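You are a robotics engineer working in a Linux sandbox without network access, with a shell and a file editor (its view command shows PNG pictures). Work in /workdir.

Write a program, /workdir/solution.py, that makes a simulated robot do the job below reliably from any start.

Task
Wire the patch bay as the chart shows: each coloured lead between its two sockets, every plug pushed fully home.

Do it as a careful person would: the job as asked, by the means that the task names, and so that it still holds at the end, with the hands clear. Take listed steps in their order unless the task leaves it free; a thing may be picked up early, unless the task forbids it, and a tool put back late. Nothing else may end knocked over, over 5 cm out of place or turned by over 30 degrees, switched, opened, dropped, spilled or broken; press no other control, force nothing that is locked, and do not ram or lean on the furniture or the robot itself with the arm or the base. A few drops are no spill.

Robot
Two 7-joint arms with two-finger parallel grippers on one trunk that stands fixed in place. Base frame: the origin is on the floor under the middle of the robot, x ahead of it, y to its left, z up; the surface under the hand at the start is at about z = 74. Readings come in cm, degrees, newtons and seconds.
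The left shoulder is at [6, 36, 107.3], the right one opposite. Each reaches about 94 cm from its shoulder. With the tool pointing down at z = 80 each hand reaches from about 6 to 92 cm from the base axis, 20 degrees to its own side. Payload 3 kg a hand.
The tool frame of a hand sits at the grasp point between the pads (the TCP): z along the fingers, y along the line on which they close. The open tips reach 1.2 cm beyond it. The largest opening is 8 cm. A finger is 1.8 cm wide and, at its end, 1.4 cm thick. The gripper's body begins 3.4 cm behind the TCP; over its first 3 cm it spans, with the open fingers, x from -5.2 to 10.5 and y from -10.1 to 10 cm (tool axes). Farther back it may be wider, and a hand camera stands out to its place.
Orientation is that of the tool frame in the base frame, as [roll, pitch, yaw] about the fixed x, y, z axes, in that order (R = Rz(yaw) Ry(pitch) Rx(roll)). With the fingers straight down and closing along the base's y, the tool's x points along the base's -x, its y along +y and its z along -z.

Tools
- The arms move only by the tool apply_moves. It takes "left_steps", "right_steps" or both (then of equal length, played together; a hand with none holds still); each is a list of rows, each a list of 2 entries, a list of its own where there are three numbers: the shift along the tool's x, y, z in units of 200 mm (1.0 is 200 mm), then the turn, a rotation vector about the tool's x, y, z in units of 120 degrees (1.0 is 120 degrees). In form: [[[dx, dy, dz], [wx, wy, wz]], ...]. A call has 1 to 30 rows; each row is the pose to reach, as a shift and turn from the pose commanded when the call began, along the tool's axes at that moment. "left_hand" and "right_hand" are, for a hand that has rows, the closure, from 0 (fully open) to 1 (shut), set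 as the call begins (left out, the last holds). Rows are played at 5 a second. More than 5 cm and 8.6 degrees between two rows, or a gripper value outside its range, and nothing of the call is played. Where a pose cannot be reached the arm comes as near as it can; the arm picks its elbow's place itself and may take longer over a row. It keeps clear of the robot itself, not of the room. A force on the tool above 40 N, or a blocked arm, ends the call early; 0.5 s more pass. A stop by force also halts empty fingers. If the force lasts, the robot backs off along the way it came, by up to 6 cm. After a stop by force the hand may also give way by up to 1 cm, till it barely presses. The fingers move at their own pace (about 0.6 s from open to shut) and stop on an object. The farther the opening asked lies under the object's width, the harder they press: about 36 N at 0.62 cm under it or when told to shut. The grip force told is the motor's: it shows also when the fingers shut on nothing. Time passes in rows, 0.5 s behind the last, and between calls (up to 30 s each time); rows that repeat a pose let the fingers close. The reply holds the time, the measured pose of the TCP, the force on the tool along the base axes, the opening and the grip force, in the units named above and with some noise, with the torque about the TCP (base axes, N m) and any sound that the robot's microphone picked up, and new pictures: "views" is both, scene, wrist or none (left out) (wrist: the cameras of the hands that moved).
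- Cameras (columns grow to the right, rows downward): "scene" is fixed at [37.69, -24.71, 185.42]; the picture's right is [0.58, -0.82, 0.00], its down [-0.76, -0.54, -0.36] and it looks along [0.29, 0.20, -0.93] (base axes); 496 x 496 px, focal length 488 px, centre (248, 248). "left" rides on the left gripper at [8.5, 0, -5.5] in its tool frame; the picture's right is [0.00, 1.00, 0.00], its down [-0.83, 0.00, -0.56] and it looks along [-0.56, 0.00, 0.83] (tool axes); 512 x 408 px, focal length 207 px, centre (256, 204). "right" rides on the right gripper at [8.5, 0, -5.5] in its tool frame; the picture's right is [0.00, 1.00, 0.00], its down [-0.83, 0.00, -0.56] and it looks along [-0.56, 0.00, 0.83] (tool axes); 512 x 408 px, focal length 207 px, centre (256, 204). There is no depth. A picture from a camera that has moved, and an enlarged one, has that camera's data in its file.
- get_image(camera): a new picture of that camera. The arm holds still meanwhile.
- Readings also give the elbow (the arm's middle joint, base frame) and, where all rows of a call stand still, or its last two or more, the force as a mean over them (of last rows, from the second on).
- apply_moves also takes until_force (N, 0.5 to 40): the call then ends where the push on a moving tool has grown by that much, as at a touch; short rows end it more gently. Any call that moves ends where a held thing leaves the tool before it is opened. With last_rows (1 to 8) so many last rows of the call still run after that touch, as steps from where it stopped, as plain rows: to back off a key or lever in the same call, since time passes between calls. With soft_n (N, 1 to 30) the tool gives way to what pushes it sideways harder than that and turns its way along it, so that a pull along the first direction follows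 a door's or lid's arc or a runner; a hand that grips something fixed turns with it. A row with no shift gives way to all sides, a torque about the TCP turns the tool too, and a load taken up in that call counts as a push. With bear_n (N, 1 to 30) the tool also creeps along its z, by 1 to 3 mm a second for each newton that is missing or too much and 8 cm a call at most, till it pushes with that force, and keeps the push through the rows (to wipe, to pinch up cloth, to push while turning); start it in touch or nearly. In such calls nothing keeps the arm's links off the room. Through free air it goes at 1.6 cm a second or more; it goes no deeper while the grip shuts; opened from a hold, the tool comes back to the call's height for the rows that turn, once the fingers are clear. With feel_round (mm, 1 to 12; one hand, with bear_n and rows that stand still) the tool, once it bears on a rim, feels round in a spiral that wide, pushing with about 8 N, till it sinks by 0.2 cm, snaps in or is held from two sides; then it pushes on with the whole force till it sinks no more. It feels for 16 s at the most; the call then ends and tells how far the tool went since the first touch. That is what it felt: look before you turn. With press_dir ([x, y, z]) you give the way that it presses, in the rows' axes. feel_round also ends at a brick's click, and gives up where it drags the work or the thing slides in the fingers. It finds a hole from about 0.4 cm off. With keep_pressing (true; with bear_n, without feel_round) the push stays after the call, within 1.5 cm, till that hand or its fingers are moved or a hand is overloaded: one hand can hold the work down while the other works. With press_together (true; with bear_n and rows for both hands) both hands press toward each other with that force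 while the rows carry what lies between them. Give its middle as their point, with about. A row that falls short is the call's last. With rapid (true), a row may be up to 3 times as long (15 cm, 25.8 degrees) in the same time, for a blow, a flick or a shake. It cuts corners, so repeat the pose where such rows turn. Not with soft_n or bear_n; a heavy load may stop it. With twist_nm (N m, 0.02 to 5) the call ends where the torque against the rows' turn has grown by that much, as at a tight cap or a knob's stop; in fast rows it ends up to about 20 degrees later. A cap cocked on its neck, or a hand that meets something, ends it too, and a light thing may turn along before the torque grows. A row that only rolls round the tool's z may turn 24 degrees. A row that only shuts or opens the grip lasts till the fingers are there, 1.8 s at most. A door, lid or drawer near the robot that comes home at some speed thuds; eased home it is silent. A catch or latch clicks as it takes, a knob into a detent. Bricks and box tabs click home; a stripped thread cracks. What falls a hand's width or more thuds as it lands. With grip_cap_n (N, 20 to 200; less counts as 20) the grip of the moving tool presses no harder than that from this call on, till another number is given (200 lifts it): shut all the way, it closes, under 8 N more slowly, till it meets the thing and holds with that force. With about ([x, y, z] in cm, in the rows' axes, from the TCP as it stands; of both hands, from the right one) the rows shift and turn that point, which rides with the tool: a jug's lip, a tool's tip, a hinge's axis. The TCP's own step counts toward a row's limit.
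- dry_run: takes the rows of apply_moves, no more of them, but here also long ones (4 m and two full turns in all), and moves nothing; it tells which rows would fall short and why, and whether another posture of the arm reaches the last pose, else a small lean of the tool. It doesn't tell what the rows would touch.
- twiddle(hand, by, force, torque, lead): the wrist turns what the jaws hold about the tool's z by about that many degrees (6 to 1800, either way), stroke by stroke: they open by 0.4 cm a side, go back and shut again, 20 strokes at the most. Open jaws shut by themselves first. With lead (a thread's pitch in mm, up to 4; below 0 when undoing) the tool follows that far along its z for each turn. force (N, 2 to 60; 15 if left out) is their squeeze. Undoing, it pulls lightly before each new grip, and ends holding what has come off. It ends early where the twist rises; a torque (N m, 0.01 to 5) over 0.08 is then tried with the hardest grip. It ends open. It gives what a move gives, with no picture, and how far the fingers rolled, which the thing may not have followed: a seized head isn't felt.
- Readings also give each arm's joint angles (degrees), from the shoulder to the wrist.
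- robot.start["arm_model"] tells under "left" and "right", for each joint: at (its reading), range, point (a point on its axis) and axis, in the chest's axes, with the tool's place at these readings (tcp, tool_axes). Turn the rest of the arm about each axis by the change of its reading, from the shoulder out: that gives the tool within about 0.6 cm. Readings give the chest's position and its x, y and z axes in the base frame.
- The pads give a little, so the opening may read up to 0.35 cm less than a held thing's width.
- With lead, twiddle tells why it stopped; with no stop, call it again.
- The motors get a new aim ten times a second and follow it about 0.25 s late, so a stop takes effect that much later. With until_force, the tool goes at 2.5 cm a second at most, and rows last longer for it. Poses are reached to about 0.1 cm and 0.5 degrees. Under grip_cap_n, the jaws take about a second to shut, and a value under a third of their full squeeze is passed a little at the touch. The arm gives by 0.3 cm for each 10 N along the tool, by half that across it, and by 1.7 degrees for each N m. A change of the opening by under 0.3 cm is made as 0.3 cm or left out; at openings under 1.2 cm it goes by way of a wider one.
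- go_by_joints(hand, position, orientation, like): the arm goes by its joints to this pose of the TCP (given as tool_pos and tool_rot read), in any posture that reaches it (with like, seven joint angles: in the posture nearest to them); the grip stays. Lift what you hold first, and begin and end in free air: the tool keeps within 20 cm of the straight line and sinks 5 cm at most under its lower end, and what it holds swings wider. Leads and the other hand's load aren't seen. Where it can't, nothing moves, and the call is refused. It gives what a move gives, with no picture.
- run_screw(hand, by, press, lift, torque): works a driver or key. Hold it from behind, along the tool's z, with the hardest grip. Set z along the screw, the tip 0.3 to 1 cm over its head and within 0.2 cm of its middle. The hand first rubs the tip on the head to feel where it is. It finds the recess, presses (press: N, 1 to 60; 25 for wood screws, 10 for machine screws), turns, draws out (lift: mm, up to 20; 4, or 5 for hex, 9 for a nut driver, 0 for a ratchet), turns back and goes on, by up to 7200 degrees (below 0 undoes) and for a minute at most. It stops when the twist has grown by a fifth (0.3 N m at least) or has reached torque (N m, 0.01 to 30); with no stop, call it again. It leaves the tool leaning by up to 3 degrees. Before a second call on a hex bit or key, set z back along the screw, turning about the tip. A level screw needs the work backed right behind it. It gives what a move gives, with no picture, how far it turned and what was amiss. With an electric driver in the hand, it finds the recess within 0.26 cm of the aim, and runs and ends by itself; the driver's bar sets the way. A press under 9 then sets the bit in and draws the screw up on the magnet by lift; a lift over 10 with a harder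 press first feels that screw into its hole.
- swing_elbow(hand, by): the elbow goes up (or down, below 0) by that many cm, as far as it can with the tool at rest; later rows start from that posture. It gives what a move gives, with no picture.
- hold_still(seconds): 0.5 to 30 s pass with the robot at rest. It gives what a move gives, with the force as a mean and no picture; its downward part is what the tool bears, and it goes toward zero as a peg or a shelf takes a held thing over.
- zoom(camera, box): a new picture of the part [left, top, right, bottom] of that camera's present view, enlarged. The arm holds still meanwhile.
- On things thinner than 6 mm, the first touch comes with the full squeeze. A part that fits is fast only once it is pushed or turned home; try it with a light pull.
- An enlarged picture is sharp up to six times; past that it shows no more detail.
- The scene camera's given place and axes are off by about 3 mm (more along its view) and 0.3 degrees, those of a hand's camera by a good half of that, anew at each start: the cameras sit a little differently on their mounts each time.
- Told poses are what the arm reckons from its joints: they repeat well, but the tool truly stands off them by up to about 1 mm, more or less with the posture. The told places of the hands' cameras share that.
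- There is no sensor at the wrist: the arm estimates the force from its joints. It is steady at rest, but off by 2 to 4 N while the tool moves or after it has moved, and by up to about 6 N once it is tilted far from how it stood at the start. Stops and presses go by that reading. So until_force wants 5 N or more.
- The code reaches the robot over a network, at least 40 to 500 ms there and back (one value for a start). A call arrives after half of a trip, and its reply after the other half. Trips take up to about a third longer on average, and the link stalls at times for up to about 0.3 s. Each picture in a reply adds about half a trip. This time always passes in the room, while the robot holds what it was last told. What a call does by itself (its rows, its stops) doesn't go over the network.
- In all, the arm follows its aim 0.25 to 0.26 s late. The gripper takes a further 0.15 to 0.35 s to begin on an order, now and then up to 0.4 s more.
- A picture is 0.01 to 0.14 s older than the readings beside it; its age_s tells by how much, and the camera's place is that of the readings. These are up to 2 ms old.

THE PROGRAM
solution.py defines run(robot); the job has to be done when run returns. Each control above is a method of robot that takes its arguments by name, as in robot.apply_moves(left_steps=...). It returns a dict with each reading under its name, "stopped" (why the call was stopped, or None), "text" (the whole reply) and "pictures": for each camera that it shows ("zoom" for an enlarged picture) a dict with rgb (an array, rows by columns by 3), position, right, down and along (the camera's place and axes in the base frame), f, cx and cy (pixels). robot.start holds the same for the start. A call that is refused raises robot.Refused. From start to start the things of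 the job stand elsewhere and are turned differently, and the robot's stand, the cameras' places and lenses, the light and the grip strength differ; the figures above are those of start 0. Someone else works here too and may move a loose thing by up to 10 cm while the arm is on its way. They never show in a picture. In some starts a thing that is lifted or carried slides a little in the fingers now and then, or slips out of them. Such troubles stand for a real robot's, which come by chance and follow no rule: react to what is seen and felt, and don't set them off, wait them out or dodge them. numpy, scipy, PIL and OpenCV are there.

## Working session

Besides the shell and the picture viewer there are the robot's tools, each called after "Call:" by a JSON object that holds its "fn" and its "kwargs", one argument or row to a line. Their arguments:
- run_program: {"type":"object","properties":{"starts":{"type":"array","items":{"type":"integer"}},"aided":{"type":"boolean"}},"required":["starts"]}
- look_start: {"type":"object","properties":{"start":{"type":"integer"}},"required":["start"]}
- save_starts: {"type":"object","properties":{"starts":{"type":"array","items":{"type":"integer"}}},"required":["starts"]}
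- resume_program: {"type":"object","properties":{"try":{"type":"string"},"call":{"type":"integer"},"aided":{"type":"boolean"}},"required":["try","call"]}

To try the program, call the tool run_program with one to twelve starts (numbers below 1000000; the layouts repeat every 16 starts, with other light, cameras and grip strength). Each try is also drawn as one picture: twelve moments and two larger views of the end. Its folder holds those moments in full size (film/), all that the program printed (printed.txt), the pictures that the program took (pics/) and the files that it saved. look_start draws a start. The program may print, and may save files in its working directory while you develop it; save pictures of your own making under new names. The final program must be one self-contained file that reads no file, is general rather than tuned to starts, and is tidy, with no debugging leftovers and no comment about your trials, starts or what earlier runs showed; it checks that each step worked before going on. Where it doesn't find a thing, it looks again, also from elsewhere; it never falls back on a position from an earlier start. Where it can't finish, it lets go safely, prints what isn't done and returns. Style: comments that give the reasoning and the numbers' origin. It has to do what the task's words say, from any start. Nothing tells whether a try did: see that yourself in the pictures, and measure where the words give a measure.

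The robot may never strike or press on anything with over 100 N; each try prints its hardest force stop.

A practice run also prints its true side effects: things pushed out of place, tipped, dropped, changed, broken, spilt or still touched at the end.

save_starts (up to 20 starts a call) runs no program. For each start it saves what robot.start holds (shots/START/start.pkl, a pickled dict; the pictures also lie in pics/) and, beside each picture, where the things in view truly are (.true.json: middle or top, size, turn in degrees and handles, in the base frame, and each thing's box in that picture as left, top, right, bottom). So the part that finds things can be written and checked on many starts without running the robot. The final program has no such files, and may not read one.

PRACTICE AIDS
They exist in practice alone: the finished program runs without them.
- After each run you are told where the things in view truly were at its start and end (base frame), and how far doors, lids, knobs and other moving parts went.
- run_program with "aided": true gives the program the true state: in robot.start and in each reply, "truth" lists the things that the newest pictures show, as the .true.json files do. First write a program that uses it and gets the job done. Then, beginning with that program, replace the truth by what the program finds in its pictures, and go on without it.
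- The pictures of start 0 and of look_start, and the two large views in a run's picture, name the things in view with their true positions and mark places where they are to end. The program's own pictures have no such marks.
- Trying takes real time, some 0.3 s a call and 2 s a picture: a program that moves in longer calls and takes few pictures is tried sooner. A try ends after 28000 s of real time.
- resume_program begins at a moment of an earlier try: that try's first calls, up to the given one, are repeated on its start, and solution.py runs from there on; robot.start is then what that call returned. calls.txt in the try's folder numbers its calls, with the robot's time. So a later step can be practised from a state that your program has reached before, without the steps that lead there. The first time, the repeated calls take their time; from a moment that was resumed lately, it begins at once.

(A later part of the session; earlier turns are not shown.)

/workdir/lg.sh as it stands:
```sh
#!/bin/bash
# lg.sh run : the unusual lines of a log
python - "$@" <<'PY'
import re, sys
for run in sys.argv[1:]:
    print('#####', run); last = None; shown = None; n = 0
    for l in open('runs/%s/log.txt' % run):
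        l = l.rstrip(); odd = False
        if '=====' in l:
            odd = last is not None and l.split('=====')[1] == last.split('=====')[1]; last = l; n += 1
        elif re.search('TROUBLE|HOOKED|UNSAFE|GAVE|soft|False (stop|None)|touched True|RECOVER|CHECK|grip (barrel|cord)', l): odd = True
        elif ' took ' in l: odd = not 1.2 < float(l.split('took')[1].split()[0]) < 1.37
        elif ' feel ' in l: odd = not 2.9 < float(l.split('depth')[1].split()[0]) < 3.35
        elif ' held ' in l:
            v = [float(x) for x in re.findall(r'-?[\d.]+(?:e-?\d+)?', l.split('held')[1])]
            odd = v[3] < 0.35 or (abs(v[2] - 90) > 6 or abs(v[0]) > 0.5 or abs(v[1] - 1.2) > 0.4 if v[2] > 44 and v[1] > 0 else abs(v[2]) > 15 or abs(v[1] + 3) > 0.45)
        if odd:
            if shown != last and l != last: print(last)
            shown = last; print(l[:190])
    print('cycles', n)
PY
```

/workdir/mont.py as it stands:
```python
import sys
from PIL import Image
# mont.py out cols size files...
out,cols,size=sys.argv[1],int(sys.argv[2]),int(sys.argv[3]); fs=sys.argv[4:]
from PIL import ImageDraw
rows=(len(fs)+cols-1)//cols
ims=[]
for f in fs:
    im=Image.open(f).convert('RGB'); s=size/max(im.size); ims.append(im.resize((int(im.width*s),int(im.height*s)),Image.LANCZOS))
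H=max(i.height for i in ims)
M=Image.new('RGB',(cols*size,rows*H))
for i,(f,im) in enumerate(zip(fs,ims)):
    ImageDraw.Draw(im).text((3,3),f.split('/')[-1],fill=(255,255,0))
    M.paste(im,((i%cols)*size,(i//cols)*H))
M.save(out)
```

```bash
cd /workdir; ls runs/043_start100 | head -60 | tr '\n' ' '; cut -c1-200 runs/043_start100/log.txt | head -12; ls runs/043_start100/pics | head -20; ./lg.sh 043_start103 043_start104 043_start107 043_start108 043_start110
```

```text
c002.pkl c002_left.jpg c003.pkl c003_right.jpg c005.pkl c005_left.jpg c006.pkl c006_right.jpg c008.pkl c008_left.jpg c009.pkl c009_right.jpg c011.pkl c011_zoom.jpg c013.pkl c013_zoom.jpg c015.pkl c015_zoom.jpg c017.pkl c017_zoom.jpg c019.pkl c019_left.jpg c021.pkl c021_left.jpg c022.pkl c022_right.jpg c024.pkl c024_left.jpg c025.pkl c025_right.jpg c027.pkl c027_left.jpg c028.pkl c028_right.jpg c030.pkl c030_zoom.jpg c032.pkl c032_zoom.jpg c034.pkl c034_zoom.jpg c036.pkl c036_zoom.jpg c038.pkl c038_left.jpg c040.pkl c040_left.jpg c041.pkl c041_right.jpg c043.pkl c043_left.jpg c044.pkl c044_right.jpg c046.pkl c046_left.jpg c047.pkl c047_right.jpg c049.pkl c049_zoom.jpg c051.pkl c051_zoom.jpg [9 10s] calib [(14, [-0.01, 0.02]), (11, [0.01, -0.01]), (11, [-0.01, 0.0]), (14, [0.02, 0.0]), (14, [0.02, -0.02]), (14, [-0.03, 0.0])]
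[9 10s] calib {'left': array([-0.03, -0.05,  0.19, -0.05, -0.14, -0.18]), 'right': array([ 0.06, -0.13,  0.  ,  0.  ,  0.1 ,  0.14])} [67.62 -3.2  79.04  5.42  0.06 -0.92] 0.0378360080279858
[17 22s] TROUBLE the chart could not be read
[28 34s] calib [(13, [-0.02, 0.01]), (11, [0.0, 0.0]), (11, [-0.01, -0.0]), (14, [0.01, 0.01]), (14, [0.02, -0.01]), (14, [-0.02, -0.01])]
[28 34s] calib {'left': array([-0.05, -0.02,  0.15, -0.02, -0.16, -0.17]), 'right': array([ 0.04, -0.07, -0.07, -0.02,  0.06,  0.15])} [67.6  -3.19 79.12  5.42  0.06 -0.92] 0.04285434733342815
[36 46s] TROUBLE the chart could not be read
[47 58s] calib [(13, [-0.01, 0.0]), (11, [-0.0, 0.01]), (11, [-0.01, -0.01]), (14, [0.01, 0.01]), (14, [0.02, 0.0]), (14, [-0.0, -0.02])]
[47 58s] calib {'left': array([-0.03, -0.01,  0.1 ,  0.  , -0.18, -0.1 ]), 'right': array([ 0.03, -0.03, -0.09, -0.04, -0.02,  0.17])} [67.59 -3.17 79.16  5.5   0.06 -0.9 ] 0.03465948123812809
[55 70s] TROUBLE the chart could not be read
[66 84s] calib [(13, [-0.02, -0.0]), (11, [0.0, 0.01]), (11, [-0.0, -0.01]), (14, [0.0, 0.02]), (14, [0.03, 0.01]), (14, [-0.0, -0.03])]
[66 84s] calib {'left': array([-0.04, -0.03,  0.15,  0.01, -0.12, -0.19]), 'right': array([ 0.01, -0.03, -0.08, -0.06,  0.03,  0.09])} [67.6  -3.2  79.15  5.41  0.07 -0.86] 0.04233850222056802
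[74 96s] TROUBLE the chart could not be read
000_left.json
000_left.png
000_right.json
000_right.png
000_scene.json
000_scene.png
002_left.json
002_left.png
003_right.json
003_right.png
006_left.json
006_left.png
007_right.json
007_right.png
009_left.json
009_left.png
010_right.json
010_right.png
013_zoom.json
013_zoom.png
##### 043_start103
[14 15s] ===== purple (-1, 4)
[22 35s] grip barrel [ 44.01  14.48  75.32 -33.3    0.     0.  ] 0.0 2.9 touched False 75.32
[23 36s] RECOVER entry [52.46  8.41 74.2 ]
[26 40s] RECOVER draw [ 50.96   8.43  85.78 -33.1    0.     0.  ] [-0.6 -0.3 -8.8] [-0.06 -0.18  0.08]
[28 41s] RECOVER draw [ 51.02   8.61  89.28 -33.1    0.     0.  ] [-0.1  0.1 -7.3] [-0.04 -0.18  0.06]
[30 43s] RECOVER draw [ 51.06   8.79  92.78 -33.1    0.     0.  ] [ 0.5 -0.6 -7.6] [-0.04 -0.16  0.04]
[32 44s] RECOVER draw [ 51.1    8.96  96.28 -33.1    0.     0.  ] [ 0.3 -0.6 -5.9] [-0.05 -0.14  0.06]
[34 46s] RECOVER draw [ 51.15   9.1   99.78 -33.1    0.     0.  ] [-0.4  0.3 -6.8] [-0.05 -0.12  0.04]
[41 54s] RECOVER drawn [-0.03  0.06  0.15  0.27 -0.69  0.5 ] [-0.9 -0.7 -1.9]
[47 67s] ===== purple (-1, 4)
[73 128s] HOOKED level 5 0 [58.56  5.71 84.45 -0.6   0.    0.  ] [-1.5  0.2 -1.4]
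[77 135s] ===== purple (1, 6)
[98 179s] soft True [ 0.27 -0.04 -4.93 -0.7  -1.1  -0.  ] depth 4.18 True 1.33
[190 368s] ===== orange (1, 5)
[211 413s] soft True [-0.07  0.03 -4.62  0.4  -0.9  -2.1 ] depth 3.86 True 1.33
[246 486s] ===== blue (1, 2)
[254 507s] grip barrel [ 42.59  27.13  75.32 -72.75   0.     0.  ] 0.0 2.9 touched False 75.35
[260 520s] ===== blue (1, 2)
[286 571s] ===== green (-1, 3)
[309 625s] soft True [ 0.05 -0.02 -4.33 -0.4   0.6   1.1 ] depth 3.58 True 1.33
[342 692s] ===== red (-1, 2)
[366 749s] soft True [-0.1  -0.11 -4.34 -0.7  -0.3  -1.6 ] depth 3.62 True 1.33
[372 761s] ===== red (1, 1)
[394 814s] soft True [ 0.06  0.03 -4.13 -0.8  -0.5   2.2 ] depth 3.41 True 1.33
[417 860s] CHECK {(-1, 4): [-0.02, -0.06, -0.02], (1, 6): [], (-1, 5): [0.0, 0.06, 0.04, 0.06, 0.06], (1, 3): [0.04, -0.02, 0.02, 0.02, 0.02, 0.02, 0.04, 0.02], (-1, 7): [0.02, 0.02, 0.0, 0.
[424 879s] RECOVER seated grip (1, 6) [-0.02 -0.    0.08  0.24 -0.2  -0.5 ] 1.29
[425 883s] RECOVER pressed False [ 0.04 -0.15 -1.34 -0.4   0.2  -4.2 ]
[437 906s] RECOVER seated grip (-1, 3) [-0.07  0.08  0.2  -0.24  0.4   0.4 ] 1.44
[438 911s] RECOVER pressed False [ 0.08 -0.06 -1.48  0.4  -2.5  -0.6 ]
[460 953s] CHECK {(-1, 4): [], (1, 6): [], (-1, 5): [0.04, 0.02, 0.04, 0.04, 0.04, 0.04], (1, 3): [0.02, 0.02, 0.04, 0.02, 0.02, 0.04, 0.02], (-1, 7): [0.0, 0.0, 0.02, 0.0, 0.02, 0.0, 0.02, 
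[467 972s] RECOVER seated grip (-1, 4) [ 0.02 -0.37  0.66  0.1  -0.3   2.  ] 1.18
[468 977s] RECOVER pressed False [-0.02  0.17 -0.19 -0.1  -0.4   0.5 ]
[471 983s] HOOKED level 5 0 [57.09  5.67 82.65 -0.3  -0.3   2.3 ] [ 0.   4.5 -1.2]
[491 1019s] CHECK {(-1, 4): [0.12, 0.34, 2.02, 0.12, 0.26, 0.26], (1, 6): [-0.06], (-1, 5): [0.08, 0.06, 0.06, 0.06, 0.04], (1, 3): [0.02, 0.02, 0.02, 0.04, 0.02, 0.02, 0.02, 0.02], (-1, 7):
[498 1045s] RECOVER seated grip (-1, 4) [ 0.11 -0.18  0.32 -0.03 -0.2   0.5 ] 1.81
[499 1050s] RECOVER pressed False [-0.32  0.14 -1.07 -0.1  -1.1   2.4 ]
[521 1090s] CHECK {(-1, 4): [0.02, 0.06, 0.04, 0.06, 0.02, 0.06, 0.02, 0.04, 0.06, 0.06], (1, 6): [-0.08], (-1, 5): [0.06, 0.06, 0.06, 0.06, 0.04, 0.04], (1, 3): [0.02, 0.02, 0.02, 0.04, 0.0
cycles 14
##### 043_start104
[14 16s] ===== yellow (-1, 5)
[22 33s] grip barrel [ 66.51 -21.48  75.43  16.05   0.    -4.  ] 0.38 2.9 touched False 75.46
[23 34s] RECOVER entry [ 78.54 -13.54  74.2 ]
[27 40s] RECOVER draw [ 78.54 -15.04  92.57  15.8    0.     0.  ] [ 0.4  2.9 -5. ] [ 0.01  0.05 -0.04]
[29 42s] RECOVER draw [ 78.53 -15.09  96.07  15.8    0.     0.  ] [ 1.3  2.3 -8.8] [0.02 0.06 0.01]
[31 43s] RECOVER draw [ 78.51 -15.15  99.57  15.8    0.     0.  ] [-0.2  2.2 -7.2] [-2.42 -0.79 -0.04]
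[33 45s] RECOVER draw [ 80.93 -14.36 103.07  15.8    0.     0.  ] [-1.3  1.5 -6.5] [-3.44 -1.09 -0.06]
[35 47s] RECOVER draw [ 83.93 -13.26 106.57  15.8    0.     0.  ] [ -0.1   1.1 -10.4] [-3.47 -1.11 -0.02]
[40 53s] RECOVER drawn [-1.59 -0.63 -0.02 -6.46 -0.4   0.44] [ 0.4  1.1 -1.6]
[46 67s] ===== yellow (-1, 5)
[74 136s] ===== yellow (1, 3)
[91 177s] held [-0.53  1.18 95.44] [0.6]
[101 199s] ===== purple (-1, 4)
[109 220s] grip barrel [49.81 19.16 75.32 12.95  0.    0.  ] 0.0 2.9 touched False 75.36
[110 221s] RECOVER entry [64.58 18.06 74.2 ]
[115 228s] RECOVER draw [63.09 18.22 96.3  13.1   0.    0.  ] [-1.2 -0.8 -4.3] [ 0.1   0.07 -0.02]
[117 230s] RECOVER draw [62.98 18.14 99.8  13.1   0.    0.  ] [ 0.6 -0.9 -7.8] [-1.55 -0.67 -0.  ]
[119 232s] RECOVER draw [ 64.53  18.81 103.3   13.1    0.     0.  ] [-1.6 -1.6 -5.2] [-2.2  -0.96 -0.04]
[121 234s] RECOVER draw [ 66.73  19.76 106.8   13.1    0.     0.  ] [-1.  -0.9 -7.8] [-2.26 -1.01 -0.01]
[126 240s] RECOVER drawn [-1.06 -0.45  0.05  4.41  0.1  -0.49] [ 0.1 -1.4 -0.9]
[132 252s] ===== purple (-1, 4)
[150 291s] held [-0.77  1.01 98.6 ] [0.66]
[160 313s] ===== purple (1, 6)
[169 336s] grip cord [  56.36    3.64   75.39 -134.62    0.     -4.  ] 3.85 1.9 touched False 75.55
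[171 339s] TROUBLE the fingers missed the purple plug's cord
[172 342s] ===== purple (1, 6)
[180 360s] grip cord [  54.47   -0.03   75.53 -228.29    0.      8.  ] 0.97 1.9 touched False 75.59
[182 363s] TROUBLE the fingers missed the purple plug's cord
[183 365s] ===== purple (1, 6)
[191 386s] grip barrel [  56.49   -3.75   75.65 -229.73    0.      0.  ] 1.54 2.9 touched False 75.65
[198 404s] ===== purple (1, 6)
[362 764s] ===== green (1, 4)
[384 812s] soft True [-0.06 -0.03 -4.15 -0.3   0.5  -0.5 ] depth 3.37 True 1.32
[419 892s] ===== blue (1, 2)
[427 911s] grip barrel [ 49.88  21.26  75.32 -60.45   0.     0.  ] 0.0 2.9 touched False 75.35
[433 924s] ===== blue (1, 2)
[454 970s] soft True [ 0.02  0.06 -3.99 -0.5  -0.2   2.  ] depth 3.26 True 1.34
[471 1001s] CHECK {(-1, 5): [0.02, 0.0, 0.0, 0.02, 0.02, 0.0], (1, 3): [0.04], (-1, 4): [0.0, 0.0, 0.0, 0.0, 0.0], (1, 6): [0.02, 0.04], (-1, 2): [0.0, 0.0, -0.02, 0.02, -0.02, 0.0], (1, 1):
[478 1018s] RECOVER seated grip (1, 2) [ 0.08  0.01  0.07  0.15 -0.1   0.1 ] 1.32
[479 1023s] RECOVER pressed False [ 0.03  0.03 -0.76 -0.5   1.8   2.7 ]
[492 1047s] CHECK {(-1, 5): [0.02, 0.0, 0.0, 0.02], (1, 3): [0.04, 0.02], (-1, 4): [0.0, 0.0, 0.02], (1, 6): [0.04, 0.1, 0.02], (-1, 2): [0.0, 0.0, -0.02, 0.02], (1, 1): [0.02], (-1, 7): [0.
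cycles 18
##### 043_start107
[14 17s] ===== yellow (-1, 5)
[22 38s] grip barrel [ 45.73 -20.77  75.61  18.61   0.     0.  ] 0.0 2.9 touched False 75.63
[23 39s] RECOVER entry [ 59.15 -15.88  74.2 ]
[27 44s] RECOVER draw [ 57.65 -15.93  92.4   18.7    0.     0.  ] [-0.3 -0.1 -8.5] [-0.04  0.13  0.02]
[29 46s] RECOVER draw [ 57.69 -16.06  95.9   18.7    0.     0.  ] [-1.1  0.2 -7.1] [-0.04  0.13  0.01]
[37 57s] RECOVER drawn [-0.03 -0.03  0.06  0.16 -0.34 -0.11] [-0.2  0.3 -1.9]
[43 69s] ===== yellow (-1, 5)
[156 334s] ===== orange (-1, 7)
[179 390s] feel [ 0.06  0.03 -4.05 -0.1  -0.6  -0.1 ] depth 3.38 True stopped in row 3 (right hand): it sank and bears again, or i 1.26
[185 402s] ===== orange (1, 5)
[207 457s] soft True [ 0.02 -0.08 -4.4  -0.4  -3.7  -2.6 ] depth 3.58 True 1.34
[354 787s] ===== green (1, 4)
[389 861s] CHECK {(-1, 5): [0.04, 0.02], (1, 3): [0.04, -0.02, 0.02], (-1, 1): [0.0, -0.02, 0.0, -0.02], (1, 2): [0.0], (-1, 7): [-0.04, -0.02], (1, 5): [0.0], (-1, 2): [-0.02, 0.0, -0.02], 
cycles 13
##### 043_start108
[14 17s] ===== yellow (-1, 5)
[22 40s] grip barrel [ 49.02 -18.25  75.32  11.25   0.     0.  ] 0.0 2.9 touched False 75.26
[23 41s] RECOVER entry [ 65.56 -14.75  74.2 ]
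[26 46s] RECOVER draw [ 65.54 -16.25  90.98  11.1    0.     0.  ] [-0.9  1.8 -8.6] [-0.13  0.14 -0.12]
[28 47s] RECOVER draw [ 65.66 -16.39  94.48  11.1    0.     0.  ] [-0.7  1.4 -5.2] [-0.11  0.15 -0.14]
[30 49s] RECOVER draw [ 65.78 -16.54  97.98  11.1    0.     0.  ] [-1.9  0.5 -6. ] [-0.11  0.17 -0.14]
[32 51s] RECOVER draw [ 65.89 -16.71 101.48  11.1    0.     0.  ] [-3.3  1.2 -6.9] [-0.11  0.15 -0.15]
[34 53s] RECOVER draw [ 66.   -16.86 104.98  11.1    0.     0.  ] [-2.3  0.6 -6.9] [ 1.49 -0.07 -0.2 ]
[40 60s] RECOVER drawn [ 2.13 -0.74 -0.14  9.35  0.55  0.1 ] [-0.5 -0.1 -0.6]
[46 74s] ===== yellow (-1, 5)
[74 144s] ===== yellow (1, 3)
[91 179s] held [ -1.39   0.97 109.04] [0.55]
[91 179s] TROUBLE the yellow plug has shifted in the fingers
[99 203s] ===== yellow (1, 3)
[107 220s] grip pin [  48.66    0.56   75.43 -105.09    0.     -4.  ] 0.38 2.1 touched True 75.99
[107 220s] TROUBLE something is in the way of the yellow plug
[108 223s] ===== yellow (1, 3)
[131 273s] HOOKED level 5 0 [71.53  6.07 84.85  8.6   0.1  -0.1 ] [-0.4 -0.2 -0.4]
[135 280s] ===== purple (-1, 4)
[143 296s] grip barrel [49.36 17.99 75.32 17.1   0.    0.  ] 0.0 2.9 touched False 75.34
[144 298s] RECOVER entry [54.98 15.67 74.2 ]
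[157 316s] RECOVER drawn [ 0.17  0.15  0.16  0.12  0.3  -0.03] [-0.5  0.1 -1.5]
[163 330s] ===== purple (-1, 4)
[181 377s] held [-0.71  1.   97.79] [0.76]
[191 401s] ===== purple (1, 6)
[208 436s] held [ -0.65   1.06 101.92] [0.51]
[212 446s] feel [-0.07 -0.08 -3.41 -0.1   1.3   0.4 ] depth 2.66 False stopped in row 3 (right hand): it sank and bears again, or i 1.31
[213 448s] soft False [-0.1   0.02 -3.99 11.8   1.2  -0.1 ] depth 3.24 True 1.31
[247 534s] ===== orange (1, 5)
[264 571s] held [-0.36  1.17 97.61] [0.54]
[268 582s] feel [ 0.08 -0.03 -3.56  0.    1.4   0.3 ] depth 2.78 False stopped in row 3 (right hand): it sank and bears again, or i 1.31
[269 587s] soft True [ 0.05 -0.05 -4.03 -0.3   1.1   0.8 ] depth 3.25 True 1.31
[358 789s] ===== green (1, 4)
[380 840s] soft True [-0.12  0.08 -3.93 -0.8  -0.7   0.7 ] depth 3.25 True 1.31
[386 852s] ===== blue (-1, 1)
[410 914s] soft True [-0.02  0.04 -3.73 -1.4  -0.1   1.2 ] depth 3.05 True 1.31
[416 926s] ===== blue (1, 2)
[451 1006s] CHECK {(-1, 5): [0.04, -0.02], (1, 3): [0.08, 0.02, 0.04], (-1, 4): [0.02, 0.0], (1, 6): [-0.02, 0.08], (-1, 7): [-0.02, 0.0, 0.0], (1, 5): [0.02, 0.02], (-1, 2): [0.0, -0.02, -0
cycles 16
##### 043_start110
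[14 15s] ===== yellow (-1, 5)
[22 30s] grip barrel [ 51.35 -13.44  75.32   8.75   0.     0.  ] 0.0 2.9 touched False 75.37
[23 31s] RECOVER entry [57.01 -8.48 74.2 ]
[27 36s] RECOVER draw [56.88 -9.98 89.    8.8   0.    0.  ] [ 2.2  2.1 -6.2] [-0.01  0.09 -0.03]
[29 38s] RECOVER draw [ 56.89 -10.07  92.5    8.8    0.     0.  ] [ 2.3  1.8 -7.6] [-0.    0.07 -0.02]
[31 39s] RECOVER draw [ 56.9  -10.14  96.     8.8    0.     0.  ] [ 1.4  0.2 -8.9] [-0.01  0.06  0.01]
[33 41s] RECOVER draw [ 56.91 -10.2   99.5    8.8    0.     0.  ] [ 1.9  1.4 -8.6] [-1.01  0.39  0.01]
[35 42s] RECOVER draw [ 57.92 -10.59 103.     8.8    0.     0.  ] [-0.1  1.2 -7.2] [-0.99  0.39 -0.01]
[37 44s] RECOVER draw [ 58.9  -10.98 106.5    8.8    0.     0.  ] [-0.3  0.5 -5.8] [-1.02  0.38 -0.01]
[42 50s] RECOVER drawn [-0.46  0.04  0.06 -2.07  0.28  0.22] [ 0.   1.5 -1.8]
[48 61s] ===== yellow (-1, 5)
[103 179s] ===== purple (-1, 4)
[111 201s] grip barrel [47.21 19.61 75.32 18.59  0.    0.  ] 0.0 2.9 touched False 75.31
[112 203s] RECOVER entry [57.5  23.48 74.2 ]
[115 207s] RECOVER draw [56.01 23.67 86.27 18.3   0.    0.  ] [ 0.6 -1.1 -5.2] [ 1.06  0.28 -0.09]
[117 209s] RECOVER draw [54.95 23.39 89.77 18.3   0.    0.  ] [ 1.4 -0.9 -8.4] [ 1.5   0.42 -0.04]
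[119 210s] RECOVER draw [53.45 22.97 93.27 18.3   0.    0.  ] [ 1.7 -0.7 -9.6] [0.44 0.02 0.01]
[121 212s] RECOVER draw [53.   22.95 96.77 18.3   0.    0.  ] [  1.2  -2.5 -11. ] [-1.22 -0.64  0.04]
[123 213s] RECOVER draw [ 54.22  23.6  100.27  18.3    0.     0.  ] [ 0.3 -1.4 -8.5] [-1.21 -0.74  0.36]
[125 215s] RECOVER draw [ 55.43  24.33 103.77  18.3    0.     0.  ] [ 1.1 -1.6 -5.5] [-1.01 -0.56 -0.01]
[131 222s] RECOVER drawn [-0.37 -0.29  0.04  1.94  0.09 -0.3 ] [-0.3 -1.2 -1.2]
[137 234s] ===== purple (-1, 4)
[160 295s] soft True [ 0.03  0.22 -4.38 -0.2  -3.8   1.9 ] depth 3.75 True 1.34
[222 422s] ===== red (1, 1)
[239 455s] held [-0.44  1.11 96.38] [0.56]
[304 589s] ===== green (-1, 3)
[328 646s] soft True [ 0.28 -0.13 -4.03 -0.4   0.3  -0.8 ] depth 3.33 True 1.32
[334 658s] ===== green (1, 4)
[355 703s] soft True [ 0.03  0.04 -3.99 -1.1  -1.4   1.  ] depth 3.29 True 1.34
[361 715s] ===== blue (-1, 1)
[385 774s] soft True [ 0.08  0.07 -3.98 -0.8  -0.1   2.4 ] depth 3.23 True 1.34
[391 785s] ===== blue (1, 2)
[413 835s] soft True [ 0.09  0.11 -3.82  0.    1.8   0.8 ] depth 3.09 True 1.32
[427 860s] CHECK {(-1, 5): [0.02], (1, 3): [0.02, 0.0, 0.06], (-1, 4): [0.02, 0.02, 0.0], (1, 6): [-0.02, 0.02], (-1, 2): [0.0, 0.0, 0.0, 0.02], (1, 1): [0.0], (-1, 7): [0.0, 0.0, -0.02, 0.0
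cycles 14
```

Call:
{"fn": "save_starts", "kwargs": {
  "starts": [100]
}}

```text
shots/100: start.pkl, pics/000_scene.true.json, pics/000_right.true.json, pics/000_left.true.json
```

```bash
cd /workdir && python mont.py v/a.png 3 512 runs/043_start100/pics/000_scene.png runs/043_start100/c011_zoom.jpg runs/043_start100/c013_zoom.jpg runs/043_start100/c015_zoom.jpg runs/043_start100/c017_zoom.jpg runs/043_start100/c008_left.jpg; ls shots | tr '\n' ' '; cat c1.py | head -40; cat c2.py | head -60
```

```text
0 1 10 100 11 12 13 14 15 2 3 4 5 6 7 8 9 import pickle,json,glob,numpy as np,cv2
from base import *
def truth(k):
    T={}
    for f in glob.glob(f'shots/{k}/pics/*.true.json'):
        d=json.load(open(f))
        for t in d['things']: T[(t['name'],tuple(t['centre']))]=t
    return list(T.values())
if __name__=='__main__':
  for s in range(16,28):
    T=truth(s-16)
    for nm in ('left_side','right_side'):
        c=pickle.load(open(f'runs/009_start{s}/{nm}.pkl','rb')); im=c['rgb'].astype(float)
        wood=np.median(im[20:240,100:400].reshape(-1,3),0); palm=np.median(im[392:404,100:400].reshape(-1,3),0)
        out=[]
        seen=set()
        for t in T:
            if not t['name'].endswith('plug') or t['name'] in seen: continue
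            lead=[l for l in T if l['name']==t['name'].replace('plug','patch lead')][0]
            C=np.array(t['centre']); e=min(np.array(lead['corners']),key=lambda q:abs(np.linalg.norm(q-C)-3.4)); a=unit(C-e)
            u,v=proj(c,C-a*.9)
            if (nm=='left_side')!=(C[1]>-5) or v>260: continue
            seen.add(t['name'])
            px=im[int(v)-2:int(v)+3,int(u)-1:int(u)+2].reshape(-1,3).mean(0)
            out.append(f"{t['name'][:3]} {px.astype(int)}")
        print(s,nm[0],'wood',wood.astype(int),'palm',palm.astype(int),*out)
import pickle,numpy as np,cv2
from PIL import Image
fs=['runs/009_start22/right_near','runs/009_start20/right_sidez','runs/009_start18/right_side','runs/005_start4/p0']
rows=[]
for f in fs:
    im=pickle.load(open(f+'.pkl','rb'))['rgb']
    x=np.log(cv2.GaussianBlur(im.astype(np.float32),(0,0),.8)+8)
    r=x[...,0]-x[...,1]; b=x[...,2]-x[...,1]
    cm=lambda v,lo,hi: cv2.applyColorMap(np.clip((v-lo)/(hi-lo)*255,0,255).astype(np.uint8),cv2.COLORMAP_TURBO)[...,::-1]
    rows.append(np.hstack([im,cm(r,-.2,.8),cm(b,-1.3,.2)]))
Image.fromarray(np.vstack(rows)).save('v/a.png')
```

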